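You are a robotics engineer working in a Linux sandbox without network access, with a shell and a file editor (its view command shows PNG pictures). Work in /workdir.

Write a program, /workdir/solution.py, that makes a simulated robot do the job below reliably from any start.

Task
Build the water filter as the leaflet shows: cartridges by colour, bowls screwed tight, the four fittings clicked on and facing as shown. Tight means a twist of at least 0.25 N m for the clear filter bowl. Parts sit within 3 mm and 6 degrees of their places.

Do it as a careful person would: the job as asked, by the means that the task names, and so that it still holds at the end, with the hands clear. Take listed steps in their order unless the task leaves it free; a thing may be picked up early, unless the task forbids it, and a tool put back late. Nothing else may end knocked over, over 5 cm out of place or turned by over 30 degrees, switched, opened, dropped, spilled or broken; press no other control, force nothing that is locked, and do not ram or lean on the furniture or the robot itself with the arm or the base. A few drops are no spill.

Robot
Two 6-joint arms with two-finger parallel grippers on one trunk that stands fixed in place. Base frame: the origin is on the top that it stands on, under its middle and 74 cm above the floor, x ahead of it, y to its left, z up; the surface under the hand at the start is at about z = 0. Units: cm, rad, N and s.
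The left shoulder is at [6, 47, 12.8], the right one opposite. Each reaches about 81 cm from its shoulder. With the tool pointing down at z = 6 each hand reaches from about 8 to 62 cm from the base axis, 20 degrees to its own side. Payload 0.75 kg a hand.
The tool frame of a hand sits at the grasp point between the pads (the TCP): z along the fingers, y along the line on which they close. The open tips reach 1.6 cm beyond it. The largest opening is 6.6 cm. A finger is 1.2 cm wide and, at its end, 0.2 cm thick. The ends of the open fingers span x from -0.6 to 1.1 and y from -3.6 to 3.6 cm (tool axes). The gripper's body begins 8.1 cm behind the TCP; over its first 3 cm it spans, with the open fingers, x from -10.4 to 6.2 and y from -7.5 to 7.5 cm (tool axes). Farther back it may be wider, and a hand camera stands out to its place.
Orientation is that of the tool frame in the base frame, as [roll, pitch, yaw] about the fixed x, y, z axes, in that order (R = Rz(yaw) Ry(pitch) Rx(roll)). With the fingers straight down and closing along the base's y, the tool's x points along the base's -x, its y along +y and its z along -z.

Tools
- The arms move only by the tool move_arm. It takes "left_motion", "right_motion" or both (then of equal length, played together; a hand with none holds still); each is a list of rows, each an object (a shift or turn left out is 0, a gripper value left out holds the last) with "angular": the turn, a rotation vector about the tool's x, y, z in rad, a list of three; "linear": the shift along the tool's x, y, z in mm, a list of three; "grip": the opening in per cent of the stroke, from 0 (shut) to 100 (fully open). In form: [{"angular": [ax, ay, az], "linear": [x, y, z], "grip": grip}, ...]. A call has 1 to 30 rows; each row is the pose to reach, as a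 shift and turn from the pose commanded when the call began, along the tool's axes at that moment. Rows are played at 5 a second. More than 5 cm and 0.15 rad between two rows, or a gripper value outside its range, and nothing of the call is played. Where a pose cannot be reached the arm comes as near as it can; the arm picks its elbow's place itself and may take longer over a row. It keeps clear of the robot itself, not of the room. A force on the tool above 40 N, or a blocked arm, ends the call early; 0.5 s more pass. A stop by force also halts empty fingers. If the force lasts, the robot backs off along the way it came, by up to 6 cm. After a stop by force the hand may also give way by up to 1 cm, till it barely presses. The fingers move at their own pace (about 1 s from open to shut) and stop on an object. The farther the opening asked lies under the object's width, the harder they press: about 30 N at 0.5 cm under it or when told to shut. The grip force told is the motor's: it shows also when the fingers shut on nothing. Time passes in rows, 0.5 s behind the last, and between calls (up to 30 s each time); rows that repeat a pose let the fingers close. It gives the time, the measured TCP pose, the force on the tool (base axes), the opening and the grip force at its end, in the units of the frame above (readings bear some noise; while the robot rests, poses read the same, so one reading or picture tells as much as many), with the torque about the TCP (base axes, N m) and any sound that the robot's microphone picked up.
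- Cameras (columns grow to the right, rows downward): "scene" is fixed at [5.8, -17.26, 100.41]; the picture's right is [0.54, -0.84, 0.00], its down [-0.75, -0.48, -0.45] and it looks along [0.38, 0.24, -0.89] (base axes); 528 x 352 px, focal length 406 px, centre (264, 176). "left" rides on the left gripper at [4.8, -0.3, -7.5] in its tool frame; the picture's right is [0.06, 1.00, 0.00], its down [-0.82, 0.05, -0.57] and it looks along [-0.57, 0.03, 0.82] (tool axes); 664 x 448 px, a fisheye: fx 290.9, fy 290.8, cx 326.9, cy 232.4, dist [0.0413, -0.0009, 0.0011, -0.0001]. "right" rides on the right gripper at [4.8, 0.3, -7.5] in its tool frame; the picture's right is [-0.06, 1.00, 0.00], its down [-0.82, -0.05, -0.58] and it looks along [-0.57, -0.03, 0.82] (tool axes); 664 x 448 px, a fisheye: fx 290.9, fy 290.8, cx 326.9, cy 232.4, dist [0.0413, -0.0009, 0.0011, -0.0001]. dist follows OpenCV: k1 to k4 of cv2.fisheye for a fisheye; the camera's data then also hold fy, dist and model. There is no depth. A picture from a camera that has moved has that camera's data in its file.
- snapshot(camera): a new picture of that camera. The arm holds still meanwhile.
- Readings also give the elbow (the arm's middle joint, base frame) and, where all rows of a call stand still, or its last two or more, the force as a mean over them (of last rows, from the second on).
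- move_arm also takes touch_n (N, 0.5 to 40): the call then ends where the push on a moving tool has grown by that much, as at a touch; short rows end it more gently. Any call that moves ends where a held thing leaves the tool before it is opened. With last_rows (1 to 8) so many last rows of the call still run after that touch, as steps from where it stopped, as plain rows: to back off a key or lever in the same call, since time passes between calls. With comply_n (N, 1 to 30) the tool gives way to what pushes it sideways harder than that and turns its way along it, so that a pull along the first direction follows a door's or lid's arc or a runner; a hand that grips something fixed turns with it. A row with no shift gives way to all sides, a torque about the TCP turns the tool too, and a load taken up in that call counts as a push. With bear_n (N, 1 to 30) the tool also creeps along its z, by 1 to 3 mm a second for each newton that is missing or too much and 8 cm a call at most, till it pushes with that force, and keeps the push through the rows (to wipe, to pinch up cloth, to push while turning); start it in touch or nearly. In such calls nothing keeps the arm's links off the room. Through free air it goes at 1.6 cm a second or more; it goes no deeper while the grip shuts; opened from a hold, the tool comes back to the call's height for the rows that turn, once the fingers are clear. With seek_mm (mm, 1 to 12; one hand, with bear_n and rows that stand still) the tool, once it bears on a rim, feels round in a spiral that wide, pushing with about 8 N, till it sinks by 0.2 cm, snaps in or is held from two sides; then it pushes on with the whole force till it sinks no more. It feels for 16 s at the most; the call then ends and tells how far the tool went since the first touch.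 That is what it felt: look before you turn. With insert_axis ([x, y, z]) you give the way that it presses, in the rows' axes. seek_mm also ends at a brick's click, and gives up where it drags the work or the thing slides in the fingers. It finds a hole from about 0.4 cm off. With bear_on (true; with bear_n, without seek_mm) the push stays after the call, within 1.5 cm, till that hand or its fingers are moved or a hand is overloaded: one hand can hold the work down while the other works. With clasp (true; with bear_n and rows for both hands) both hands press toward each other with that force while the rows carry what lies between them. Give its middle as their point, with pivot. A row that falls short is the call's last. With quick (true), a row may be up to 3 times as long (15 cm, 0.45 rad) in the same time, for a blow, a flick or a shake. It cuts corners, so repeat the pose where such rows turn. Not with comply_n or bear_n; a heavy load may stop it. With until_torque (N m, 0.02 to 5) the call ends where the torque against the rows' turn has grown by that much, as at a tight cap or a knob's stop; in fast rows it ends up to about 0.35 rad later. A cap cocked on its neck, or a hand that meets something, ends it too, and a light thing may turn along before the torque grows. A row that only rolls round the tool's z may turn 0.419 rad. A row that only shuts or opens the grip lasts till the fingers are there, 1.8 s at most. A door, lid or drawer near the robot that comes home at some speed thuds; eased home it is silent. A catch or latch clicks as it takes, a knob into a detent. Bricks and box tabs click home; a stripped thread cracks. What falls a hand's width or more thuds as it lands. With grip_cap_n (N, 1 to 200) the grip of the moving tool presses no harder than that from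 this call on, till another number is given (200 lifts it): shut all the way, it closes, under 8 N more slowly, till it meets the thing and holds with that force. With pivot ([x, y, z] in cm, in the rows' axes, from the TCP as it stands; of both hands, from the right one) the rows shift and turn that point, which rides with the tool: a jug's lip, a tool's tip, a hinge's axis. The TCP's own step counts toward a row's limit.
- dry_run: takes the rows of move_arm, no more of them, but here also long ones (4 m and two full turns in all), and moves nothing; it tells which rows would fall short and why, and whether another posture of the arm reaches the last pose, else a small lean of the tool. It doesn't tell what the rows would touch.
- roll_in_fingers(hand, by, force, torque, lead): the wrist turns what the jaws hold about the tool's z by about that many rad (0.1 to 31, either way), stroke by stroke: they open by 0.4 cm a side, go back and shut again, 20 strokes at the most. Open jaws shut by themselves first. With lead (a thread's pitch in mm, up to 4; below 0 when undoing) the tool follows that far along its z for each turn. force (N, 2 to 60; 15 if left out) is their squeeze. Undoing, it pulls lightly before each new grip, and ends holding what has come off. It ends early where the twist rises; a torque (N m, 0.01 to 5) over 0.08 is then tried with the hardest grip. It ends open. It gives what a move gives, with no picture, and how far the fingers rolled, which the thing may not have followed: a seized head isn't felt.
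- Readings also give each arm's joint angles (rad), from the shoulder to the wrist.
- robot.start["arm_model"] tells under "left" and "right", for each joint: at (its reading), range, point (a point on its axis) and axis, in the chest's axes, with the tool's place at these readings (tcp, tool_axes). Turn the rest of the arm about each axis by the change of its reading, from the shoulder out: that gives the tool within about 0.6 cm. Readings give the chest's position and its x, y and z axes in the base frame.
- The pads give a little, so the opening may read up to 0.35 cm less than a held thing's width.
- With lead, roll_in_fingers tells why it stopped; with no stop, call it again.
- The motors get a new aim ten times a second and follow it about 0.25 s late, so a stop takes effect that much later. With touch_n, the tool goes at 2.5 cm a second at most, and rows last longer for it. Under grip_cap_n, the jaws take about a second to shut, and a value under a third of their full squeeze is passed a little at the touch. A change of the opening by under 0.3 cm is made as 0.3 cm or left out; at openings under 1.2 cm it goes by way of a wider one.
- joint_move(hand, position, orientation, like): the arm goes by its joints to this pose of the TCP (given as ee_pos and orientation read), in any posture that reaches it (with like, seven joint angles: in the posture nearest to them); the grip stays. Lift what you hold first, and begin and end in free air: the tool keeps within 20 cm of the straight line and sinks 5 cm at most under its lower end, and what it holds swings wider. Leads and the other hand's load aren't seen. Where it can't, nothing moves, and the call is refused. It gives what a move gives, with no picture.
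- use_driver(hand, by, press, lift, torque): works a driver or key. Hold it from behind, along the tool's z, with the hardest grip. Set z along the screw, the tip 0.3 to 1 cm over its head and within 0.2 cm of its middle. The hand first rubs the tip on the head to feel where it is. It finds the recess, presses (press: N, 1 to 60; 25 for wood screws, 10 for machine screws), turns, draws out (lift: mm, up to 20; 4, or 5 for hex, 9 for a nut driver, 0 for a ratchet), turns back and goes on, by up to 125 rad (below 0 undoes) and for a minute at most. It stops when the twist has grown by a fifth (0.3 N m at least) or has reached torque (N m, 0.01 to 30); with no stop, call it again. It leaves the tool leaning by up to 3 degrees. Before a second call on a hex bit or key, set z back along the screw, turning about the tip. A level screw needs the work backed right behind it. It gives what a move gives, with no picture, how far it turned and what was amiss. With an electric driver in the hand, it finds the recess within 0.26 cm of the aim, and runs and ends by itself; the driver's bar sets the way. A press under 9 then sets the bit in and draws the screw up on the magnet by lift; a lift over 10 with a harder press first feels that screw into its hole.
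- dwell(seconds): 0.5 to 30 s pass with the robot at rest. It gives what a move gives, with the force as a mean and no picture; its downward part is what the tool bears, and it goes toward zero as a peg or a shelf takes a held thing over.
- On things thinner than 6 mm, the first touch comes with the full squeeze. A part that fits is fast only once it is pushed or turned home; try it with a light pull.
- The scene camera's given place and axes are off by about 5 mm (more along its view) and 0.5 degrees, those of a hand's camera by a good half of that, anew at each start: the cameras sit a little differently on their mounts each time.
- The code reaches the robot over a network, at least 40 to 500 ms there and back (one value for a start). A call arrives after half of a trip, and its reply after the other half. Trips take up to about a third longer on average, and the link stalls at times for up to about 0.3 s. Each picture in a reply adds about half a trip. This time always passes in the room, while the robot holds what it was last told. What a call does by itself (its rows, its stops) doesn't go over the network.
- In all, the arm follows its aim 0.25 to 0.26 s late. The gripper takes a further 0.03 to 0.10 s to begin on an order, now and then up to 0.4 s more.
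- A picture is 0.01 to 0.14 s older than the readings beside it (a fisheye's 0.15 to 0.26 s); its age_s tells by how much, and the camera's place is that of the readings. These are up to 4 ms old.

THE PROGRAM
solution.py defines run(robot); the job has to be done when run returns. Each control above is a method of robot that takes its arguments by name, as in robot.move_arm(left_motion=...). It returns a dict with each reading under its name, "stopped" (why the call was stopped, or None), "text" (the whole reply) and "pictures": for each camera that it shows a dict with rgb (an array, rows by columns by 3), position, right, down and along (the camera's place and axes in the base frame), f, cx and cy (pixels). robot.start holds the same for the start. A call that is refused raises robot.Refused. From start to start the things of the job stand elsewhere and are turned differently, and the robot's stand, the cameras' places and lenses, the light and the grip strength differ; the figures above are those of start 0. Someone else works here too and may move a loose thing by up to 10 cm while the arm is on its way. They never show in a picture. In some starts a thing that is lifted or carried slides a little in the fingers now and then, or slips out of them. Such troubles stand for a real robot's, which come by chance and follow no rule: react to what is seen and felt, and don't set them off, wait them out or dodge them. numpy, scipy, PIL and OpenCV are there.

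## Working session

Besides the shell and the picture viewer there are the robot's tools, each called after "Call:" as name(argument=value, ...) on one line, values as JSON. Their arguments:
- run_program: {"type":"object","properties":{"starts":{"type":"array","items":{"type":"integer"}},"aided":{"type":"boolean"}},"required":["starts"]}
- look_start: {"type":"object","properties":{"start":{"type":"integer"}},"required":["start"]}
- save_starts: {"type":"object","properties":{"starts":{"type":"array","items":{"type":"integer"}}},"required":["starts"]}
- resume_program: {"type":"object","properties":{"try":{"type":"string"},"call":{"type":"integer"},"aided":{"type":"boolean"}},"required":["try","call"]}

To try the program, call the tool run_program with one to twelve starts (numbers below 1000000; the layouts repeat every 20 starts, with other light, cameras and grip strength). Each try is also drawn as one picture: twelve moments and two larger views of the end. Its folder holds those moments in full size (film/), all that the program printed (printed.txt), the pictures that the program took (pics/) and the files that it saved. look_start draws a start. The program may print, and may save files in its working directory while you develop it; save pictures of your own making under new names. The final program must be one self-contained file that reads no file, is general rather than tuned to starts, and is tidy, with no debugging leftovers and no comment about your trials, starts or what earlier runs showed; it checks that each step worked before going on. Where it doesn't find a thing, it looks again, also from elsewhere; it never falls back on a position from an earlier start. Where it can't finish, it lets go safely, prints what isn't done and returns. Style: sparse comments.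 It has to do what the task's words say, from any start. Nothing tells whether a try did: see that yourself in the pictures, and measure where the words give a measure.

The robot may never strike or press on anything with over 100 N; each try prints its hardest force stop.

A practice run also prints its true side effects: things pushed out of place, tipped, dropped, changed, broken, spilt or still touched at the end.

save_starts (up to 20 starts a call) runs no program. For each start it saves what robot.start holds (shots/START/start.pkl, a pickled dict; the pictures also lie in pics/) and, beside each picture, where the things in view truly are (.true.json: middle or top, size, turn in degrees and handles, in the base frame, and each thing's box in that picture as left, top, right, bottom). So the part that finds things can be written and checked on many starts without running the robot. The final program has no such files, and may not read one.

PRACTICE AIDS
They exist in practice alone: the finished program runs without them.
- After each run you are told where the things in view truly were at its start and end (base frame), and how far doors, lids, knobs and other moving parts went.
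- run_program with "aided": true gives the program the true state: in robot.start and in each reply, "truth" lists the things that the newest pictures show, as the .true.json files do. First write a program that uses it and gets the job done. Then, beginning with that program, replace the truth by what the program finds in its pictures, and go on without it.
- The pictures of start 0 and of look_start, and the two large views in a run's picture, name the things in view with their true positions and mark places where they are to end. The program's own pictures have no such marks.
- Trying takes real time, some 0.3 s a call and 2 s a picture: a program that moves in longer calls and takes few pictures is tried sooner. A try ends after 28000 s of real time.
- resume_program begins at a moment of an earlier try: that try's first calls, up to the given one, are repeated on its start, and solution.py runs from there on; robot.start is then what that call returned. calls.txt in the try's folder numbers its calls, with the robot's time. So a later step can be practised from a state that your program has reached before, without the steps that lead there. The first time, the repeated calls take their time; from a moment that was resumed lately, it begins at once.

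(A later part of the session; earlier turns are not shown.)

```bash
cd /workdir && cat src/a_geom.py src/c_parts.py src/d_chain.py
```

```text
from collections import namedtuple
from contextlib import suppress
from itertools import product
from operator import itemgetter

import cv2
import numpy as np
from scipy.spatial import ConvexHull
from scipy.spatial.transform import Rotation

X, Y, Z = np.eye(3)
SCORE = itemgetter(0)


def turn(w):
    return cv2.Rodrigues(np.array(w, float))[0]


def turn_of(R):
    return Rotation.from_matrix(R).as_rotvec()


def frame(p=(0, 0, 0), R=np.eye(3)):
    T = np.eye(4)
    T[:3, :3], T[:3, 3] = R, p
    return T


def inv(T):
    return frame(-T[:3, :3].T @ T[:3, 3], T[:3, :3].T)


def carry(T, P):
    return np.asarray(P, float) @ T[:3, :3].T + T[:3, 3]


def carry_each(poses, P):
    return P @ poses[..., :3, :3].swapaxes(-1, -2) + poses[..., None, :3, 3]


def twist(x, about=(0, 0, 0)):
    """Shift x[:3] and turn x[3:6] about a point."""
    R = turn(x[3:6])
    return frame(x[:3] + about - R @ about, R)


def lengths(v):
    return np.linalg.norm(v, axis=-1)


def unit(v):
    return v / (lengths(v)[..., None] + 1e-12)


def norm(v):
    return float(np.linalg.norm(v))


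def gap(T, goal):
    """The shift and turn from one pose to another, in the axes they are given in."""
    return np.r_[goal[:3, 3] - T[:3, 3], turn_of(goal[:3, :3] @ T[:3, :3].T)]


def upright(p, yaw=0.0):
    return frame(p, turn(Z * yaw))


def raised(T, by):
    return T + np.multiply.outer(by, frame(Z) - frame())


def pointing(heading, lean):
    """The tool's axes with the fingers down, leaning toward a heading with the camera beneath."""
    return turn(Z * heading) @ turn(-Y * lean) @ np.diag([-1.0, 1, -1])


def heading_of(T):
    """Where a part or a hand faces, in degrees, going by its y axis."""
    return np.degrees(np.arctan2(-T[..., 0, 1], T[..., 1, 1]))


def tilt_of(T):
    return np.degrees(np.arccos(np.clip(T[..., 2, 2], -1, 1)))
class Grip:
    """Where a part is taken: the pads close on `width` at `point`, and the tips go `dip` beyond it.

    The hand comes from one of the `sides`. With one of the `leans` it can take the part straight to its seat;
    the `spare` ones serve to move it about on the mat.
    """

    def __init__(self, point, width, dip, sides=range(-180, 180, 10), leans=range(0, 51, 5), spare=range(-130, 131, 10), wall=0.0):
        self.point, self.width, self.dip, self.leans = np.array(point, float), width, dip, leans
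        self.wall = wall  # how far to the side of the point the pads close
        self.opening = min(STROKE, width + (1.3 if wall else 1.8))
        self.pieces, self.play = None, np.array([1, 0.4, 1, 0.12, 0.3, 0.12])  # how it shows and shifts in the fingers
        self.ways = np.array(list(product(sides, sorted({*leans, *spare}))))
        self.poses, self.seating = np.array([self.hand(*way) for way in self.ways]), np.isin(self.ways[:, 1], leans)

    def hand(self, side, lean):
        """The hand's pose in the part's frame."""
        R, slant = pointing(np.radians(side), np.radians(lean)), np.radians(min(abs(lean), 50))
        depth = max(1.55 - (self.dip - 0.5 * np.sin(slant)) / np.cos(slant), 0.3)
        return frame(self.point - R @ [0.25 + 0.13 * depth, -self.wall, depth], R)

    def clears(self, points):
        """In which of the ways a part stays off the gripper's body and its camera."""
        P = carry_each(np.linalg.inv(self.poses), points)
        return np.all(P[..., 2] > np.where(P[..., 0] > 2, -5.5, -7.6), axis=1)


class Kind:
    """A sort of part. Its frame stands under its middle, with x away from the robot when it is fitted."""

    def __init__(self, name, pieces, posts, grips=(), ups=(Z,), rest=frame(), stand=(), mouth=1.3,
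                 faces=False, reversible=False, squeeze=200, pushes=(6,), pushed_at=None, clarity=0.55):
        self.name, self.pieces, self.grips, self.faces, self.reversible = name, pieces, grips, faces, reversible
        self.posts = np.array(posts, float)  # upright cylinders round it: x, y, radius, top
        self.stand = np.array(stand, float).reshape(-1, 4)  # the same for what it rests on in the kit
        self.rest = rest  # how it stands in the kit
        self.ups = unit(np.array(ups, float))  # the directions that can point up when it has fallen
        self.mouth = mouth  # how high over its seat it meets what takes it
        self.squeeze, self.pushes = squeeze, pushes  # the forces with which it is held and pushed on
        self.clarity = clarity  # the share of its outline that has to be seen
        self.points = np.vstack([piece.points for piece in pieces])
        self.middle = (self.points.min(0) + self.points.max(0)) / 2
        self.top = self.points[:, 2].max()
        self.clear = {grip: grip.clears(self.points) for grip in grips}
        self.pushed_at = pushed_at or (self.top, 0)  # the height and the opening at which fingertips push it home
        self.sidelong = pieces  # how it shows when it doesn't stand under the hand

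    def looks(self, T):
        return self.pieces if T[2, 2] > 0.5 else self.sidelong

    def heights(self, T):
        z = carry(T, self.points)[:, 2]
        return z.min(), z.max()

    def laid(self, R, spot):
        """Its pose when it is turned by R and touches down with its middle over a spot."""
        return frame(spot - R @ self.middle * [1, 1, 0] - Z * self.heights(frame(R=R))[0], R)

    def righted(self, T, before):
        """Of a part that is alike at both ends: the pose with its top up, or else with its foot nearer to where it was."""
        poses = [T] + [T @ twist(np.r_[0, 0, 0, np.pi, 0, 0], self.middle)] * self.reversible
        return min(poses, key=lambda T: norm((T - before)[:2, 3]) - 5 * T[2, 2])

    def falls(self):
        """The ways in which it can lie."""
        for up in self.ups:
            R = turn(unit(np.cross(up, Z) + 1e-6 * Y) * np.arccos(up[2]))
            count = 1 if abs(up[2]) == 1 and not self.faces else 18
            yield from (turn(Z * 2 * np.pi * k / count) @ R for k in range(count))


def cartridge(colour, name):
    return Kind(name + ' cartridge', [
        lathe([(1.84, 0), (1.84, 0.62)], 'white', weight=0.3),
        lathe([(1.8, 0.62), (1.8, 7.2)], colour),
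        lathe([(1.84, 7.2), (1.84, 7.8)], 'white'),
        lathe([(0.6, 7.8), (0.6, 7.81)], 'dark'),
    ], [(0, 0, 1.85, 7.8)], [Grip((0, 0, 6.2), 3.62, 1.5), Grip((0, 0, 3), 3.62, 1.5, leans=(), spare=ACROSS)], (Z, X),
        mouth=1.9, reversible=True, pushes=(6, 12, 20, 28), pushed_at=(7.8, 2.0))


STROKE = 6.6
CIRCLE = np.array([[np.cos(a), np.sin(a), 0] for a in np.linspace(0, 2 * np.pi, 49)])
ARCH = CIRCLE[:25, [0, 2, 1]]
NECK = np.vstack([2.2 * Z, 2.3 * ARCH[:13] + [-2.3, 0, 8.4], 1.5 * ARCH[12:] + [-3.73, 0, 9.2], [-5.23, 0, 8]])
PEG = [(0, 0, 0.45, 1.3)]
FRONT, FLANK, ANY_LEAN = (0, 180), (-90, 90), sorted(range(-50, 51, 5), key=abs)
ACROSS = (-110, -90, -70, 70, 90, 110)
TWIST = Grip((0, 0, 8.0), 5.4, 1.3, leans=range(0, 36, 5), spare=())
FOOT = Grip((0, 0, 0.8), 1.96, 0.9, range(-180, 180, 30), (), (-130, -110, -90, 90, 110, 130))

RING = Kind('seal ring', [
    Tube(2.62 * CIRCLE + 0.24 * Z, 0.24, 'red'),
], [(0, 0, 2.9, 0.5)], [Grip((0, 0, 0.24), 0.48, 0.7, spare=range(-50, 0, 10), wall=2.62)], rest=frame(0.74 * Z),
    mouth=1.45, reversible=True, squeeze=10, stand=[(x, y, 0.3, 0.74) for x in np.linspace(-2.8, 2.8, 12) for y in (-0.8, 0.8)])
CARTRIDGES = {'yellow': cartridge('yellow', 'yellow'), 'dark': cartridge('dark', 'black'), 'green': cartridge('green', 'green')}
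PLUG = Kind('end plug', [
    lathe([(0.45, 0), (0.55, 0.2), (0.55, 1.04)], 'blue', weight=0.3),
    lathe([(1.49, 1.04), (1.49, 1.32), (1.41, 1.4)], 'blue'),
    lathe([(0.79, 1.4), (0.79, 2.3), (0.69, 2.4)], 'blue'),
], [(0, 0, 1.5, 2.4)], [Grip((0, 0, 2.0), 1.58, 0.5), Grip((0, 0, 1.2), 2.98, 0.8, leans=())],
    (Z, (0.74, 0, 0.67), (0.82, 0, -0.57), -Z), frame(0.1 * Z), [(0, 0, 1, 1.14)], 1.1, pushes=(6, 12, 20, 28))
BOWL = Kind('bowl', [
    lathe([(2.9, 0), (2.9, 2.0)], 'band', sides=48),
    lathe([(2.75, 2.0), (2.7, 9.03), (2.4, 9.51), (1.7, 9.72)], 'glass', sides=48),
], [(0, 0, 2.9, 9.6)],
    [Grip((0, 0, 6.4), 5.4, 1.3, leans=range(0, 41, 5)), Grip((0, 0, 3.8), 5.4, 1.3, leans=(), spare=(-130, *ACROSS, 130)), TWIST],
    (Z, X, -Z), mouth=9.5)
ELBOW = Kind('inlet elbow', [
    lathe([(0.98, 0), (0.98, 2.92), (0.7, 3.2)], 'grey'),
    lathe([(0.8, 0), (0.8, 2.6)], 'grey', 2.4 * Z, Y),
    lathe([(0.64, 2.6), (0.64, 2.9)], 'blue', 2.4 * Z, Y),
], [(0, 0, 1, 3.2), (0, 2.0, 0.9, 3.2)], [Grip((0, 0.8, 2.4), 3.6, 1.2, FRONT, ANY_LEAN), FOOT],
    (Z, X, -X), stand=PEG, faces=True)
GAUGE = Kind('gauge', [
    lathe([(0.98, 0), (0.98, 2.1)], 'dark'),
    lathe([(1.56, 0.81), (1.69, 0.68), (1.69, -0.66), (1.56, -0.79)], 'dark', 3.7 * Z, X),
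    lathe([(1.49, -0.79), (1.49, -0.84)], 'white', 3.7 * Z, X),
], [(0, 0.8, 1, 5.4), (0, -0.8, 1, 5.4)],
    [Grip((0, 0, 3.7), 3.38, 1.2, FRONT, ANY_LEAN), Grip((0, 0, 3.7), 1.65, 1.2, FLANK, ()), FOOT],
    (Z, X, -X, (0, 1, 0.2), (0, -1, 0.2)), stand=PEG, faces=True)
LEVER = Kind('lever', [
    lathe([(0.975, 0), (0.975, 2.14)], 'red'),
    block((-3.4, -0.49, 2.0), (0.9, 0.49, 3.0), 'red', 0.29),
], [(0, 0, 1, 3), (-2.4, 0, 1, 3)],
    [Grip((0, 0, 1.5), 1.95, 1.0, FRONT, ANY_LEAN), Grip((-1.22, 0, 2.5), 4.33, 0.8, FLANK, ()), FOOT],
    (Z, (0.14, 1, 0), (0.14, -1, 0), -Z), stand=PEG, faces=True)
SPOUT = Kind('spout', [
    lathe([(0.98, 0), (0.98, 2.1)]),
    lathe([(0.91, 2.1), (0.91, 2.2)], 'mirror', weight=3),  # its shoulder mirrors the gripper or a lamp
    Tube(NECK, 0.41, 'chrome'),
], [(0, 0, 1, 11.2), (-2.6, 0, 1, 11.2), (-5.2, 0, 1, 11.2)],
    [Grip((-0.25, 0, 3.75), 0.94, 1.3, (180,), (-5, -10, -15), ()),
     Grip((0, 0, 4.5), 0.94, 0.8, FLANK, (-50, -45, 45, 50), [*range(-130, -30, 10), *range(40, 131, 10)]), FOOT],
    ((0.05, 1, -0.045), (0.05, -1, -0.045)), frame(0.1 * Z, turn((0.005, -0.097, -0.015))), PEG,
    faces=True, pushes=(3,), pushed_at=(2.2, 2.7), clarity=0.45)
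SPOUT.sidelong = [lathe([(0.98, 0), (0.98, 2.1)], 'chrome'), Tube(NECK, 0.36, 'chrome')]
SPOUT.grips[0].pieces = [*SPOUT.pieces[:2], Tube(NECK, 0.47, None)]
SPOUT.grips[0].play = np.array([1, 0.15, 0.3, 0.01, 0.01, 0.01])

SLAB = 2.6
COUNTER_FRONT, COUNTER_TOP, COUNTER_THINGS = 11.5, 14.0, 15.0  # the worktop behind the table, in the base's frame
SOCKETS = [np.array([2.4, y, SLAB]) for y in (8.6, 0, -8.6)]
PINS = {kind: np.array([-4.41, y, SLAB]) for kind, y in ((ELBOW, 11.6), (GAUGE, 4.3), (LEVER, -4.3), (SPOUT, -11.6))}
BASE = Kind('base', [
    block((-6.4, -13.8, 0.25), (6.4, 13.8, SLAB), 'white', 0.35, 0.5),
    *[block(s + [-5.007, -1.293, -0.01], s + [-3.313, 1.293, 0.01], c) for s, c in zip(SOCKETS, CARTRIDGES)],
    *[lathe([(0.487, 0), (0.487, 1.08), (0.365, 1.29)], 'yellow', p) for p in PINS.values()],
    *[lathe([(2.3, 0), (2.3, 1.4)], 'white', s, weight=0) for s in SOCKETS],
    *[lathe([(1.94, 1.415), (1.94, 1.425)], 'dark', s, weight=0.4) for s in SOCKETS],
], [(x, y, 3.4, SLAB) for x in (-3.5, 3.5) for y in np.linspace(-11, 11, 6)]
    + [(*s[:2], 2.3, SLAB + 1.9) for s in SOCKETS] + [(*p[:2], 0.5, SLAB + 1.3) for p in PINS.values()])

STEPS = [
    *[(RING, frame(SOCKETS[k]), f'socket {k + 1}') for k in (2, 1, 0)],
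    *[(list(CARTRIDGES.values())[k], frame(SOCKETS[k]), f'socket {k + 1}') for k in (2, 1, 0)],
    *[(PLUG, frame(SOCKETS[k] + 6.82 * Z), f'cartridge {k + 1}') for k in (2, 1, 0)],
    *[(BOWL, frame(SOCKETS[k] + 0.4 * Z), f'socket {k + 1}') for k in (0, 1, 2)],
    *[(kind, frame(PINS[kind]), 'its pin') for kind in (GAUGE, ELBOW, LEVER, SPOUT)],
]

FINGER = [
    (np.array([[0.945, 0.03, 1.552], [0.915, 0.18, 1.5], [-0.049, -0.007, 1.465], [1.692, 2.073, -2.5],
               [-1.47, 0.381, -2.5], [2.0, 0.15, -2.5], [-1.17, 1.2, -2.5]]), 'dark'),
    (np.array([[2.3, 0.1, -2.2], [2.0, 2.2, -2.2], [-1.5, 0.25, -2.2], [3.4, 0.1, -5.2], [-2.8, 0.55, -5.4],
               [3.4, 2.6, -5.2], [2.2, 2.6, -8], [-2.8, 0.55, -8], [-2.8, 2.6, -8], [2.2, 0.5, -8]]), None),
]
TIP = np.array([(x, y, z) for y in (0, 0.25) for x, z in ((0.95, 1.55), (0.6, 1.52), (0.3, 1.5), (-0.05, 1.47), (1.05, 1.15),
                                                          (-0.2, 1.07), (1.15, 0.75), (-0.35, 0.67), (1.35, 0), (-0.6, 0))])
SHANK = np.vstack([FINGER[0][0][3:], FINGER[1][0]])
HOUSING = np.array([(x, y, -8.1) for x in (-2.2, 2.2) for y in np.linspace(-7.5, 7.5, 9)]
                   + [(x, y, z) for x, z in ((6.2, -8.3), (5.2, -7.2)) for y in (-1, 1)]
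                   + [(x, y, z) for x, z in ((-10.4, -12), (-8.8, -10.5), (-6, -11), (-3.5, -9.3), (2.6, -12), (2.6, -16))
                      for y in (-2.4, 0, 2.4)] + [(x, y, z) for x in (-3.5, 3.5) for y in (-3.5, 3.5) for z in (-20, -24)])


def fingers(opening):
    return [Solid((points + Y * opening / 2) * [1, side, 1], colour) for side in (1, -1) for points, colour in FINGER]
JOINTS = [0, 1, 3, 4, 5, 6]
UPPER_ARM, FOREARM, HAND, CRANK = 30.6, 30.0, 20.0, 0.197
ARM_SCALE = np.array([1, 1, 1, 20, 20, 20])


class Chain:
    """The geometry of one arm."""

    def __init__(self, start, side):
        model = start['arm_model'][side]
        chest = frame(start['chest position'], Rotation.from_matrix(np.transpose(start['chest axes'])).as_matrix())
        self.at, self.range = np.array(model['at'])[JOINTS], np.array(model['range'])[JOINTS]
        self.point = carry(chest, np.array(model['point'])[JOINTS])
        self.axis = unit(np.array(model['axis'])[JOINTS] @ chest[:3, :3].T)
        self.tool = chest @ frame(model['tcp'], Rotation.from_matrix(np.transpose(model['tool_axes'])).as_matrix())
        self.shoulder, self.sign = self.point[1], 1 if side == 'left' else -1

    def links(self, q):
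        R, t, points, axes = np.eye(3), np.zeros(3), [], []
        for axis, point, angle in zip(self.axis, self.point, q - self.at):
            points.append(R @ point + t)
            axes.append(R @ axis)
            R = R @ turn(axis * angle)
            t = points[-1] - R @ point
        return frame(t, R) @ self.tool, np.array(points), np.array(axes)

    def pose(self, q):
        return self.links(q)[0]

    def jacobian(self, q):
        T, points, axes = self.links(q)
        return T, np.vstack([np.cross(axes, T[:3, 3] - points).T, axes.T])

    def solve(self, goal, q):
        """The joint angles near q that come closest to a pose, and by how much they miss it."""
        for _ in range(60):
            T, J = self.jacobian(q)
            miss, J = ARM_SCALE * gap(T, goal), ARM_SCALE[:, None] * J
            if norm(miss) < 1e-3:
                break
            step = np.linalg.solve(J.T @ J + 0.2 * np.eye(6), J.T @ miss)
            q = np.clip(q + step * min(1, 0.4 / np.abs(step).max()), *self.range.T)
        return q, norm(miss)

    def wrist(self, hands):
        return hands[..., :3, 3] - HAND * hands[..., :3, 2] - self.shoulder

    def posture(self, hands):
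        """About the joint angles for poses, with the elbow up and the wrist bent down."""
        x, y, z = np.moveaxis(self.wrist(hands), -1, 0)
        bend = np.arccos(np.clip((x ** 2 + y ** 2 + z ** 2 - UPPER_ARM ** 2 - FOREARM ** 2) / (2 * UPPER_ARM * FOREARM), -1, 0.95))
        pitch = np.arctan2(np.hypot(x, y), z) + np.arctan2(UPPER_ARM * np.sin(bend), FOREARM + UPPER_ARM * np.cos(bend))
        across = unit(np.stack([-y, x, 0 * z], -1))
        along = np.sin(pitch)[..., None] * np.cross(across, Z) + np.cos(pitch)[..., None] * Z
        R = np.moveaxis(np.stack([np.cross(across, along), across, along], -2) @ hands[..., :3, :3], (-2, -1), (0, 1))
        rolls = -self.sign * np.arctan2([y, R[1, 2], R[2, 1]], [x, R[0, 2], -R[2, 0]])
        return np.stack([rolls[0], pitch - bend - CRANK, bend + CRANK, rolls[1], np.arccos(np.clip(R[2, 2], -1, 1)), rolls[2]], -1)

    def supple(self, hands):
        """Whether poses leave the joints some play."""
        q = self.posture(hands)
        return np.all((q > self.range[:, 0] + 0.15) & (q < self.range[:, 1] - 0.15), -1) & (np.abs(q[..., 3]) < 2) & (q[..., 4] > 0.3)

    def load(self, q):
        """About what the arm's weight asks of the shoulder and the elbow, in N m."""
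        T, p, axes = self.links(q)
        middles = np.array([0.25 * p[1] + 0.75 * p[2], (p[2] + p[4]) / 2, 0.55 * p[4] + 0.45 * T[:3, 3]])
        return np.array([np.sum(np.cross(middles[k - 1:] - p[k], -0.077 * Z) @ axes[k]) for k in (1, 2)])
```

```bash
cd /workdir && cat src/e_arm.py src/g_job.py
```

```text
MAT = 1.0

# Joint friction: how far each joint trails its aim, and the least step worth breaking it loose for.
TRAIL = np.array([2.2, 5.0, 6.5, 2.5, 5.5, 3.5]) * 1e-3
LEAST = np.array([0.6, 1.0, 1.0, 1.5, 1.5, 3.0]) * 1e-3
STIFFNESS = np.array([300, 240, 350, 80, 130, 80]) * 100  # N cm per rad


class Trouble(Exception):
    """A step didn't go as it should."""


class Refused(Trouble):
    """The robot would not make a move."""


def sounds(reply):
    return reply.get('text', '').partition('heard:')[2].partition('\n')[0]


def eased(rows):
    """Shares of a way that begin and end gently."""
    shares = np.linspace(0, 1, int(1.25 * rows) + 2)[1:]
    return shares - 0.08 * np.sin(2 * np.pi * shares)


def line(start, goal, step=2.0):
    way = gap(start, goal)
    return [twist(way * share, start[:3, 3]) @ start for share in eased(max(norm(way[:3]) / step, norm(way[3:]) / 0.09))]


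class Arm:
    """One arm. Poses of its hand are those of the real fingers, not of the readings."""

    def __init__(self, robot, side, errors):
        self.robot, self.side, self.chain = robot, side, Chain(robot.start, side)
        self.sign, self.x, self.snapped = self.chain.sign, errors, False
        self.take(robot.start)
        self.aim, self.aim_known = self.q, False
        self.bias = np.zeros((2, 6))
        self.told_mount = inv(self.chain.pose(self.q)) @ View(robot.start['pictures'][side]).read
        self.mount, self.mount_share = self.told_mount, 0
        self.width, self.held, self.grasp, self.hold = STROKE, None, None, None
        self.looked_from = np.zeros(3)

    def take(self, reply):
        def read(name):
            return np.array(reply[f'{self.side}_{name}'], float)

        tool = frame(read('ee_pos'), Rotation.from_euler('xyz', read('orientation')).as_matrix())
        self.q = self.chain.solve(tool, read('joint angles')[JOINTS])[0]
        self.opening, self.squeeze, self.torque = float(read('opening')), float(read('gripper_force')), read('torque')
        self.reply, self.stopped = reply, reply.get('stopped') or ''
        self.snapped |= 'snap' in sounds(reply)

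    def camera(self, q, x=None):
        x = self.x if x is None else x
        return twist(x[6:12], self.chain.shoulder) @ self.chain.pose(q + x[:6]) @ self.told_mount @ twist(x[12:18] + x[18:])

    def hand(self, q=None):
        return self.camera(self.q if q is None else q) @ inv(self.mount)

    def joints(self, hand, q):
        """The readings at which the hand has a pose, and by how much that is out of reach."""
        x = self.x
        tool = inv(twist(x[6:12], self.chain.shoulder)) @ hand @ self.mount @ inv(self.told_mount @ twist(x[12:18] + x[18:]))
        true, miss = self.chain.solve(tool, q + x[:6])
        return true - x[:6], miss

    def lag(self, q, way):
        """Where the joints come to rest, relative to their aims, after moving in the given ways."""
        load = self.chain.load(q)[0]
        middle, trail = self.bias.mean(0), TRAIL + (self.bias[0] - self.bias[1]) / 2
        middle[1:3] += 3.1e-3 * load + 3e-3, 6e-3
        trail[1] += 2.05e-3 * abs(load)
        return middle - way * trail

    def call(self, control, **how):
        """Runs a control that leaves the motors' aim unknown."""
        try:
            self.take(getattr(self.robot, control)(**how))
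        except self.robot.Refused as refusal:
            raise Refused(f'a move was refused ({refusal})')
        self.aim, self.aim_known = self.q - self.lag(self.q, 0), False
        if self.held and ('left the tool' in self.stopped or self.opening < min(self.grasp.width - 0.45, 0.7 * self.grasp.width)):
            thing = self.let_go()
            raise Trouble(f'the {thing.kind.name} left the fingers')
        return self.reply

    def let_go(self):
        thing, self.held = self.held, None
        thing.place(self.hand() @ self.hold)
        return thing

    def send(self, aims, **how):
        """Plays joint aims; tells whether all were played."""
        poses = [self.chain.pose(self.aim)]
        for aim in aims:
            last, step = poses[-1], gap(poses[-1], self.chain.pose(aim))
            parts = int(max(norm(step[:3]) / 4.8, norm(step[3:]) / 0.145)) + 1
            poses += [twist(step * (k + 1) / parts, last[:3, 3]) @ last for k in range(parts)]
        for first in range(0, len(poses) - 1, 30):
            steps = [inv(poses[first]) @ T for T in poses[first + 1:first + 31]]
            rows = [{'linear': (10 * T[:3, 3]).tolist(), 'angular': turn_of(T[:3, :3]).tolist(),
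                     'grip': 100 * self.width / STROKE} for T in steps]
            known = self.aim_known
            reply = self.call('move_arm', **{self.side + '_motion': rows}, **how)
            if reply['stopped'] or 'out of reach' in reply['text'] or 'bear_n' in how:
                return False
            self.aim, self.aim_known = aims[-1], known
        return True

    def jump(self, aim):
        """In free air: sets the motors' aim outright."""
        T = self.chain.pose(aim)
        try:
            self.call('joint_move', hand=self.side, position=T[:3, 3].tolist(), like=np.insert(aim, 2, 0).tolist(),
                      orientation=Rotation.from_matrix(T[:3, :3]).as_euler('xyz').tolist())
        except Refused:
            self.send([aim] * 2)
        else:
            self.aim, self.aim_known = aim, True
        if self.stopped:
            self.aim, self.aim_known = self.q - self.lag(self.q, 0), False
            raise Trouble(f'the {self.side} hand met something')

    def learn(self, goal, way, gain):
        off = gain * np.clip(self.q - goal, -0.012, 0.012) * (np.abs(way) == 1)
        self.bias += off * np.array([1 - 0.5 * way, 1 + 0.5 * way])

    def course(self, hands):
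        """The aims that lead the hand through poses against the joints' friction; where and how the joints arrive."""
        q, way, aims = self.q, np.zeros(6), []
        for hand in hands:
            goal, miss = self.joints(hand, q)
            if miss > 0.5:
                raise Trouble(f'the {self.side} arm cannot reach {hand[:3, 3].round()}')
            way, q = np.clip(way + (goal - q) / (2 * LEAST), -1, 1), goal
            aims.append(q - self.lag(q, way))
        return aims, q, way

    def follow(self, hands, free=True, **how):
        aims, q, way = self.course(hands)
        done = self.send(aims + aims[-1:] * 2 + [q - self.lag(q, 0)], **how)
        if done and free:
            self.learn(q, way, 0.1)
        return done

    def give(self, q, force, torque=0.0):
        """How far the joints yield when the hand pushes straight down and twists about the upright."""
        return self.chain.jacobian(q)[1].T @ np.r_[-force * Z, 100 * torque * Z] / STIFFNESS

    def press(self, goal, force):
        """Pushes straight down toward a pose, up to a force, and eases off again."""
        start = self.hand()
        shares = np.linspace(0, 1, 9)[1:]
        aims, q, _ = self.course([twist(gap(start, goal) * s, start[:3, 3]) @ start for s in shares])
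        give, rest = self.give(q, force), q - self.lag(q, 0)
        rising = [aim + s * give for aim, s in zip(aims, shares)]
        return self.send(rising + rising[-1:] * 3 + [rest + give / 2, rest])

    def move(self, goal, step=2.0, **how):
        return self.follow(line(self.hand(), goal, step), **how)

    def swing(self, goal):
        """Poses on the way to a goal along which the joints turn evenly."""
        way = self.joints(goal, self.chain.posture(goal))[0] - self.q
        rows = max(norm(gap(self.hand(), goal)[:3]) / 2, np.abs(way).max() / 0.09)
        return [self.hand(self.q + share * way) for share in eased(rows)]

    def settle(self, goal, within, point=(0, 0, 0), tries=4):
        """In free air: nudges the hand till a point that rides with it is where the goal puts it."""
        for nudges in range(tries + 1):
            hand = self.hand()
            off = carry(goal, point) - carry(hand, point)
            close = norm(off[:2]) < within * (1 + nudges / 4) and abs(off[2]) < 0.1 + within + 0.04 * nudges
            there = close and norm(gap(hand, goal)[3:]) < 0.02
            if there or nudges == tries:
                break
            q = self.joints(goal, self.q)[0]
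            way = np.sign(q - self.q) * (np.abs(q - self.q) > LEAST)
            self.jump(q - self.lag(q, way))
            self.learn(q, way, 0.2)
        if nudges:
            self.jump(self.q - self.lag(self.q, 0))
        return there

    def regain(self):
        if not self.aim_known:
            self.jump(self.aim)

    def relax(self):
        self.send([self.q - self.lag(self.q, 0)] * 2)

    def grip(self, width, force=200):
        self.width = float(np.clip(width, 0, STROKE))
        self.send([self.aim] * 3, grip_cap_n=force)

    def pinch(self):
        """Shuts the fingers lightly; where they overshoot, they open and try again."""
        wide = self.width
        self.grip(0, 1)
        for _ in range(4):
            if self.squeeze > 9:
                self.grip(wide)
                self.grip(0, 1)

    def look(self):
        reply = self.robot.snapshot(camera=self.side)
        view = View(reply['pictures'][self.side])
        self.snapped |= 'snap' in sounds(reply)
        self.q = view.q = self.chain.solve(view.read @ inv(self.told_mount), self.q)[0]
        view.arm, view.fingers = self, fingers(self.opening)
        return view

    def find_fingers(self, view):
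        """Measures where the camera sits on the hand."""
        spread = np.array([0.3, 0.3, 0.35, 0.005, 0.005, 0.005])
        fit = Fit(view, view.fingers, lambda x: twist(x * spread) @ inv(self.told_mount), 6, lambda T: [])
        if fit.share > max(self.mount_share, 0.8):
            self.mount, self.mount_share = inv(fit.place(fit.x)), fit.share
HIGH = 17.5


def pose(p, heading=0.0, lean=0.0):
    return frame(p, pointing(np.radians(heading), np.radians(lean)))


def perches(T, height, tilt):
    """A pose, and poses in which a part has caught on what it should slide over."""
    return [T] + [T @ frame(height * Z, turn(tilt * axis)) for axis in CIRCLE[:-1:6]]


def both(points, opening):
    """Points of one finger, on both."""
    return np.vstack([(points + Y * opening / 2) * [1, side, 1] for side in (1, -1)])


class Scout(Bench):
    """Moves the hands about and finds the things."""

    def park(self, arm):
        goal = pose((24, 36 * arm.sign, 25), -20 * arm.sign)
        if norm(gap(arm.hand(), goal)[:3]) > 4:
            self.travel(arm, goal)

    def make_way(self, arm):
        self.park(self.right if arm is self.left else self.left)

    def lowest(self, arm, hand):
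        """The lowest point of the hand and its load."""
        low = min(hand[2, 3] - 1.7, carry(hand, HOUSING)[:, 2].min())
        return min(low, arm.held.kind.heights(hand @ arm.hold)[0] - 0.3) if arm.held else low

    def within_reach(self, arm, hand):
        """The pose, drawn toward the shoulder or away from it as far as it has to be."""
        wrist = arm.chain.wrist(hand)
        out = norm(wrist[:2])
        return frame(unit(wrist * [1, 1, 0]) * (np.clip(out, 14, np.sqrt(59.5 ** 2 - wrist[2] ** 2)) - out)) @ hand

    def strain(self, arm, hands, opening, rise, posts):
        """How awkward it is to have the hand at some poses and to lift it from there."""
        wrist = arm.chain.wrist(hands)
        far, near = np.maximum(lengths(wrist), lengths(wrist + Z * rise)), lengths(wrist[..., :2])
        lifted = raised(hands, np.maximum(rise, HIGH - hands[..., 2, 3]))
        easy = (far < 59) & (near > 14) & arm.chain.supple(hands) & arm.chain.supple(lifted)
        points = carry_each(hands[easy], np.vstack([both(SHANK, opening), both(SHANK, max(0, opening - 1.8)), HOUSING]))
        room = np.zeros(np.shape(easy))
        x, _, z = np.moveaxis(carry(inv(self.base()), points), -1, 0)
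        counter = np.minimum(np.maximum(COUNTER_FRONT - x, z - COUNTER_TOP), COUNTER_THINGS - x)
        room[easy] = np.min([self.room(points, posts), z, counter], axis=(0, -1))
        far_out, close_in, tight = np.maximum(0, [far - 53, 24 - near, 1.8 - room])
        return np.where(room > 0.2, far_out ** 2 / 5 + close_in / 3 + 2 * tight ** 2 + 10 * np.abs(hands[..., 2, 1]), np.inf)

    def over(self, arm, hand, level):
        """The pose, raised till the hand and its load are above a level and the gripper's body clears the counter."""
        hand = raised(hand, max(0, level - self.lowest(arm, hand)))
        x, _, z = carry(inv(self.base()) @ hand, HOUSING).T
        return self.within_reach(arm, raised(hand, np.max(COUNTER_TOP + 1.2 - z[x > COUNTER_FRONT - 0.2], initial=0)))

    def climb(self, arm, level):
        if self.lowest(arm, arm.hand()) < level - 0.5:
            arm.move(self.over(arm, arm.hand(), level))

    def travel(self, arm, goal):
        """Goes to a pose over the top of all that stands in between."""
        way = gap(arm.hand(), goal)
        passed = carry_each(np.array([arm.hand(), *arm.swing(goal)]), np.array([0 * Z, -10 * Z]))[..., :2]
        tops = [kind.heights(T)[1] for kind, T in self.standing() if lengths(passed - T[:2, 3]).min() < (18 if kind is BASE else 11)]
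        unknown = not self.things or any(thing.lost and thing is not arm.held for thing in self.things)
        level = HIGH - 1.7 if unknown else max(tops, default=MAT) + 2.0
        if norm(way[:2]) < 1.5 and norm(way[3:]) < 0.2:
            level = MAT
        self.climb(arm, level)
        arm.regain()
        above = self.over(arm, goal, level)
        descent = line(above, goal) if above[2, 3] > goal[2, 3] else []
        if not arm.follow([self.over(arm, hand, level - 0.5) for hand in arm.swing(above)] + descent):
            raise Trouble(f'the {arm.side} arm was stopped on its way')

    def look(self, arm, hand=None):
        """Takes a picture, from a pose if one is given, and keeps track of the base with it."""
        if hand is not None:
            self.travel(arm, self.within_reach(arm, hand))
        view = arm.look()
        view.tracked = self.track(view)
        return view

    def visit(self, arm, x, y, z, heading, lean):
        """Looks from a pose that is given for the left hand, relative to the base."""
        view = self.look(arm, self.base() @ pose((x, y * arm.sign, z), heading * arm.sign, lean))
        arm.find_fingers(view)
        return view

    def find_base(self):
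        view = View(self.robot.snapshot(camera='scene')['pictures']['scene'])
        cells = [upright((x, y, MAT), yaw) for x in range(15, 66, 10) for y in range(-30, 31, 10) for yaw in np.linspace(-0.6, 0.6, 13)]
        for _, guess in scan(view, view.read, BASE.pieces, cells, 10, [])[:4]:
            self.x[-3:] = *guess[:2, 3], turn_of(guess[:3, :3])[2]
            if self.visit(self.left, -1, 8, 18, 0, 0).tracked:
                return
        raise Trouble('the base was not found')

    def calibrate(self, arm):
        places = ((-1, 8, 18, 0, 0), (2, 6, 17, -50, 5), (2, -2, 17, -55, 35), (-2, 8, 17, -95, 15), (-9, 4, 17, 20, 20))
        for _ in range(2):
            if sum(self.visit(arm, *place).tracked for place in places) > 3 and arm.mount_share:
                return
        raise Trouble(f'the {arm.side} camera could not be calibrated')

    def prepare(self):
        for arm in self.arms:
            self.park(arm)
        self.find_base()
        for places in (((-11, 4, 18, 0, 0), (-11, 24, 18, 0, 0), (1, 26, 18, 0, 0)),
                       ((-8, 10, 16, -40, 0), (-4, 20, 16, -40, 0), (-7, 32, 16, 30, 0), (-14, 22, 16, 20, 10))):
            views = []
            for arm in self.arms:
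                if not self.things:
                    self.calibrate(arm)
                views += [self.visit(arm, *place) for place in places]
                self.park(arm)
            self.collect(views)
            if not any(map(self.missing, KIT)):
                return

    def inspect(self, spot, earlier=None):
        """Takes a picture of a spot from an easy pose; after an earlier picture, from another side."""
        ways = np.array(list(product(range(-120, 121, 20), (0, 4, 8), (0, 20))))
        hands = np.array([upright((*spot[:2], HIGH), np.radians(side)) @ pose((-back, 0, 0), 0, lean) for side, back, lean in ways])
        costs = np.abs(ways - [0, 4, 0]) @ [1 / 30, 1 / 2, 1 / 10]
        if earlier:
            costs += np.maximum(0, 60 - np.abs(ways[:, 0] - heading_of(earlier.arm.hand(earlier.q))))
        costs = np.array([costs + self.strain(arm, hands, STROKE, 0, self.posts()) + norm(arm.hand()[:2, 3] - spot[:2]) / 10
                          for arm in self.arms])
        if costs.min() == np.inf:
            raise Trouble(f'no hand can look at {spot.round()}')
        side, k = np.unravel_index(costs.argmin(), costs.shape)
        arm = self.arms[side]
        self.make_way(arm)
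        arm.width = STROKE
        return self.look(arm, hands[k])

    def refind(self, thing, poses):
        """Looks for a part where it was last seen, and then farther and farther off; tells whether it was found."""
        last, view, poses = thing.middle(), None, [thing.pose, *perches(thing.home, 0.4, 0.18), *poses]
        spots = sorted((np.array([x, y, MAT]) for x in (18, 29, 40) for y in range(-36, 37, 12)), key=lambda p: norm(p - last))
        for k, spot in enumerate([last, last, *spots[1:]]):
            with suppress(Trouble):
                view = self.inspect(spot, view if k == 1 else None)
                sightings = self.sightings(view, thing, poses, spot)
                if sightings:
                    spot = carry(max(sightings, key=lambda s: s[1] * merit(s[0]))[0].pose, thing.kind.middle)
                    other = self.inspect(spot, view)
                    fit = self.identify([view, other], thing, sightings + self.sightings(other, thing, poses, spot))
                    if fit:
                        thing.pose, thing.doubt, thing.lost = thing.kind.righted(fit.pose, thing.pose), fit.doubt, False
                        return True
        return False
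```

```bash
cd /workdir && cat src/f_bench.py
```

```text
KIT = {RING: 3, PLUG: 3, CARTRIDGES['yellow']: 1, CARTRIDGES['green']: 1, LEVER: 1, BOWL: 3,
       CARTRIDGES['dark']: 1, GAUGE: 1, ELBOW: 1, SPOUT: 1}

# What pictures teach of each arm: its joints' offsets, the place of its root, the place of its camera,
# and an error that holds only near one pose. Then the base's x, y and yaw.
ARM_SPREAD = np.r_[0.02, 0.012, 0.01, 0.05, 0.035, 0.05, np.repeat([0.5, 0.008, 0.3, 0.006, 0.04, 0.0025], 3)]
SPREAD = np.r_[ARM_SPREAD, ARM_SPREAD, 2.0, 2.0, 0.06]
CREEP, SHOVE = np.array([0.015, 0.015, 0.0004]), np.array([1.2, 1.2, 0.1])  # how the base may have moved
STANDING = np.array([0.5, 0.5, 0.2, 0.008, 0.008, 0.1])
LIKELY = np.array([0.5, 0.5, 0.3, 0.03, 0.03, 0.1])
FALLEN = np.array([0.5, 0.5, 0.5, 0.15, 0.15, 0.2])
UNSTEADY = np.array([0.12, 0.12, 0.08, 0.004, 0.004, 0.004])


class Thing:
    """A part: loose at `pose` in the robot's frame, or fitted at `seat` in the base's."""

    def __init__(self, kind, pose, spread):
        self.kind, self.seat, self.lost, self.fast = kind, None, False, False
        self.tries = []  # the poses from which a hand has gone for it in vain
        self.place(pose, spread)
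        self.home = pose  # where it was last taken from

    def place(self, pose, spread=0.4 * STANDING):
        self.pose, self.doubt = pose, np.diag(spread ** 2)

    def middle(self):
        return carry(self.pose, self.kind.middle)


def merit(fit):
    return fit.share ** 2 * np.sqrt(fit.count)


def posts_of(posts, T):
    """Upright cylinders round a part that stands or lies at T: x, y, top, radius."""
    slant = np.sqrt(max(0, 1 - T[2, 2] ** 2))
    return np.vstack([np.c_[carry(T, np.c_[posts[:, :2], share * posts[:, 3]]) + slant * posts[:, 2:3] * Z, posts[:, 2]]
                      for share in ((1,) if T[2, 2] > 0.98 else (0.15, 0.5, 0.85))])


def aside(points, posts):
    return np.sqrt((points[..., :1] - posts[:, 0]) ** 2 + (points[..., 1:2] - posts[:, 1]) ** 2) - posts[:, 3]


class Bench:
    """Keeps track of what stands where."""

    def __init__(self, robot):
        self.robot, self.things, self.stands = robot, [], np.zeros((0, 4))
        self.x, self.doubt, self.landmarks = np.zeros(len(SPREAD)), np.diag(SPREAD ** 2), list(BASE.pieces)
        self.left, self.right = self.arms = [Arm(robot, side, self.x[self.share(side)]) for side in ('left', 'right')]

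    def share(self, side):
        first = len(ARM_SPREAD) * (side == 'right')
        return slice(first, first + len(ARM_SPREAD))

    def base(self, x=None):
        x = self.x if x is None else x
        return upright((x[-3], x[-2], MAT), x[-1])

    def fix(self, thing, seat):
        """Counts a part as fitted; the opaque ones help to keep the base in sight."""
        thing.seat = seat
        if thing.kind in (*CARTRIDGES.values(), PLUG):
            self.landmarks += [Solid(carry(seat, p.points), p.colour, p.weight) for p in thing.kind.pieces]

    def standing(self, skip=None):
        """The base and the parts that aren't in a hand, with their poses."""
        base, away = self.base(), (skip, self.left.held, self.right.held)
        return [(BASE, base)] + [(t.kind, t.pose if t.seat is None else base @ t.seat)
                                 for t in self.things if t not in away and not t.lost]

    def posts(self, skip=None):
        robot = [(0, 0, 100, 5)] + [(*arm.chain.shoulder[:2], 20, 11.2) for arm in self.arms]
        return np.vstack(robot + [posts_of(kind.posts, T) for kind, T in self.standing(skip)])

    def room(self, points, posts):
        """How far each point is from the things that stand about."""
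        beside, above = aside(points, posts), points[..., 2:] - posts[:, 2]
        return np.where((beside > 0) & (above > 0), np.hypot(beside, above), np.maximum(beside, above)).min(-1)

    def floor(self, points, posts, ground):
        """The height of what lies under each point."""
        return np.where(aside(points, posts) < 0.1, posts[:, 2], ground).max(-1, initial=ground)

    def scene(self, view, standing, camera=None):
        """The fingers, what they hold and things that stand about, in the frame of a hand's camera."""
        arm = view.arm
        back = inv(arm.camera(view.q) if camera is None else camera)
        held = [(arm.held.kind.pieces, inv(arm.mount) @ arm.hold)] if arm.held else []
        return [(view.fingers, inv(arm.mount))] + [(kind.pieces, back @ T) for kind, T in standing] + held

    def track(self, view):
        """Improves what is known of the arm and of the base's place; tells whether the base was seen."""
        arm, mine = view.arm, self.share(view.arm.side)
        here, keep = arm.camera(view.q)[:3, 3], np.ones(len(self.x))
        keep[mine][18:], arm.looked_from = np.exp(-0.1 - norm(here - arm.looked_from) / 8), here
        self.x *= keep
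        self.doubt = keep[:, None] * self.doubt * keep + np.diag((1 - keep ** 2) * SPREAD ** 2)
        others = self.standing()[1:]

        def sight(x):
            return inv(arm.camera(view.q, x[mine])) @ self.base(x)

        guess = sight(self.x)
        J = np.array([gap(guess, sight(self.x + 1e-4 * d)) for d in np.eye(len(self.x))]).T / 1e-4
        best = None
        for moved in (CREEP, SHOVE):
            doubt = self.doubt + np.diag(np.r_[np.zeros(len(self.x) - 3), moved ** 2])
            root = np.linalg.cholesky(J @ doubt @ J.T)
            fit = Fit(view, self.landmarks, lambda z: twist(root @ z, guess[:3, 3]) @ guess, 6,
                      lambda T: self.scene(view, others, self.base() @ inv(T)))
            if best is None or fit.share > max(best[0].share + 0.15, 0.7) and fit.count > 60:
                best = fit, doubt, doubt @ J.T @ np.linalg.inv(root).T
            if fit.share > 0.75 or fit.edges.weight.sum() < 50:
                break
        fit, self.doubt, gain = best
        seen = fit.share > 0.6 and fit.count > 15
        if seen:
            self.x += gain @ fit.x
            self.doubt = self.doubt - gain @ (np.eye(6) - fit.cov) @ gain.T
        return seen

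    def measure(self, view, thing, pose, doubt):
        """Fits a part near a pose. The fit holds the pose that it found, and the doubt that is left."""
        back, others = inv(view.arm.camera(view.q)), self.scene(view, self.standing(thing))
        root, middle = np.linalg.cholesky(doubt), carry(pose, thing.kind.middle)
        fit = Fit(view, thing.kind.looks(pose), lambda x: back @ twist(root @ x, middle) @ pose, 6, lambda T: others)
        fit.pose, fit.doubt = twist(root @ fit.x, middle) @ pose, root @ fit.cov @ root.T
        return fit

    def see(self, view, thing, slack, poses=None):
        """Looks for a part where it was, or at the best of some poses; tells whether it is there."""
        doubt = thing.doubt + np.diag(np.r_[slack, slack, 0.08, 0.004, 0.004, 0.01] ** 2)
        fit = max((self.measure(view, thing, pose, doubt) for pose in poses or [thing.pose]), key=lambda f: f.share * f.count)
        seen = fit.share > thing.kind.clarity and fit.count > 20
        if seen:
            thing.pose, thing.doubt = fit.pose, fit.doubt
        return seen

    def see_held(self, view):
        """Measures how the part sits in the fingers; tells whether it was seen."""
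        arm = view.arm
        pieces, others = arm.grasp.pieces or arm.held.kind.sidelong, self.scene(view, self.standing())[:-1]
        fits = []
        for spread in (0.25, 0.8):
            play = spread * arm.grasp.play
            fit = Fit(view, pieces, lambda x: inv(arm.mount) @ twist(x * play) @ arm.hold, 6, lambda T: others)
            fits.append((fit.share - 0.1 * len(fits), fit.count, twist(fit.x * play) @ arm.hold))
            if fit.share > 0.7 and fit.count > 15:
                break
        share, count, hold = max(fits, key=SCORE)
        seen = share > 0.5 and count > 15
        if seen:
            arm.hold = hold
        return seen

    def search(self, view, thing, cells, spread, most=8):
        """The best fits of a part in the cells of a level grid, leaving out those on other parts."""
        kind, camera = thing.kind, view.arm.camera(view.q)
        taken = np.array([carry(T, k.middle) for k, T in self.standing(thing)])

        def vacant(pose):
            middle = carry(pose, kind.middle)
            return lengths(taken - middle).min() > 1.8 and middle[2] > self.dropped(middle)[2] - 1.0

        found = scan(view, camera, kind.looks(cells[0]), cells, 5.0, self.scene(view, [])[:1])
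        poses = [pose for score, pose in found[:5 * most] if score > 0.25 and vacant(pose)]
        fits = [self.measure(view, thing, pose, np.diag(spread ** 2)) for pose in poses[:most]]
        return sorted((f for f in fits if f.share > kind.clarity - 0.05 and f.count > 20 and vacant(f.pose)), key=merit, reverse=True)

    def dropped(self, points):
        """The spots on the mat or on the base's slab under some points."""
        local = np.abs(carry(inv(self.base()), points))
        return points * [1, 1, 0] + Z * (MAT + SLAB * ((local[..., :1] < 6.4) & (local[..., 1:2] < 13.8)))

    def grid(self, middle, radius):
        spots = np.array([[x, y, 0] for x in range(-35, 36, 5) for y in range(-35, 36, 5)])
        return spots[lengths(spots) < radius] + [*middle[:2], MAT]

    def sightings(self, view, thing, poses, spot):
        """Fits of a lost part at some poses, and standing or lying round a spot, each with its odds."""
        kind, spots = thing.kind, self.dropped(self.grid(spot, 13))

        def near(spread):
            fits = [self.measure(view, thing, T, np.diag(spread ** 2)) for T in poses]
            return sorted((f for f in fits if f.share > kind.clarity and f.count > 20), key=merit)[-1:]

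        standing = [upright(p, self.x[-1]) @ kind.rest for p in spots]
        lying = [kind.laid(R, p) for p in spots for R in kind.falls()]
        likely = near(LIKELY) + self.search(view, thing, standing, STANDING)[:1]
        fallen = near(FALLEN) + self.search(view, thing, lying, FALLEN * (0.55 if kind is SPOUT else 1), 16)[:2]
        return [(fit, 1.08) for fit in likely] + [(fit, 1.04) for fit in fallen]

    def identify(self, views, thing, sightings):
        """Settles with two pictures which sighting is right, or if the part leans on something; gives its last fit."""
        kind = thing.kind

        def confirmed(fit, odds):
            fits = [fit]
            for view in 2 * (views[::-1] if fit.edges.view is views[0] else views):
                fits.append(self.measure(view, thing, fits[-1].pose, 1.7 * fits[-1].doubt + np.diag(UNSTEADY ** 2)))
            return odds * sum(map(merit, fits[-2:])), min(f.share for f in fits[-2:]), fits[-1]

        options = [confirmed(*sighting) for sighting in sightings]
        if kind is not SPOUT:
            spot = self.dropped(carry(max(options, key=SCORE)[2].pose, kind.middle))
            cells = [kind.laid(R, spot) for R in Rotation.random(1000 if kind.faces else 150, random_state=0).as_matrix()]
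            options += [confirmed(fit, 1) for view in views for fit in self.search(view, thing, cells, 1.3 * FALLEN, 20)[:3]]
        worth, share, fit = max(options, key=SCORE)
        return fit if worth > 6 and share > kind.clarity + 0.1 else None

    def missing(self, kind):
        return KIT[kind] - sum(t.kind is kind for t in self.things)

    def collect(self, views):
        """Looks all over some pictures for the parts of the kit that haven't been found; the clearest sightings count."""
        for kind in filter(self.missing, KIT):
            fits = []
            for view in views:
                spots = self.grid(view.arm.camera(view.q)[:3, 3], 33)
                cells = [upright(p, self.x[-1]) @ kind.rest for p in spots[self.room(spots, self.posts()) > -1.5]]
                fits += [f for f in self.search(view, Thing(kind, frame(), STANDING), cells, STANDING)
                         if f.share > kind.clarity + 0.11 and f.count > 25]
            for fit in sorted(fits, key=merit, reverse=True):
                if self.missing(kind) and self.room(fit.pose[None, :3, 3], self.posts())[0] > 1.2:
                    self.things.append(Thing(kind, fit.pose, 0.5 * STANDING))
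                    stand = posts_of(kind.stand, upright((*fit.pose[:2, 3], MAT), self.x[-1]))
                    self.stands = np.vstack([self.stands, stand])
```

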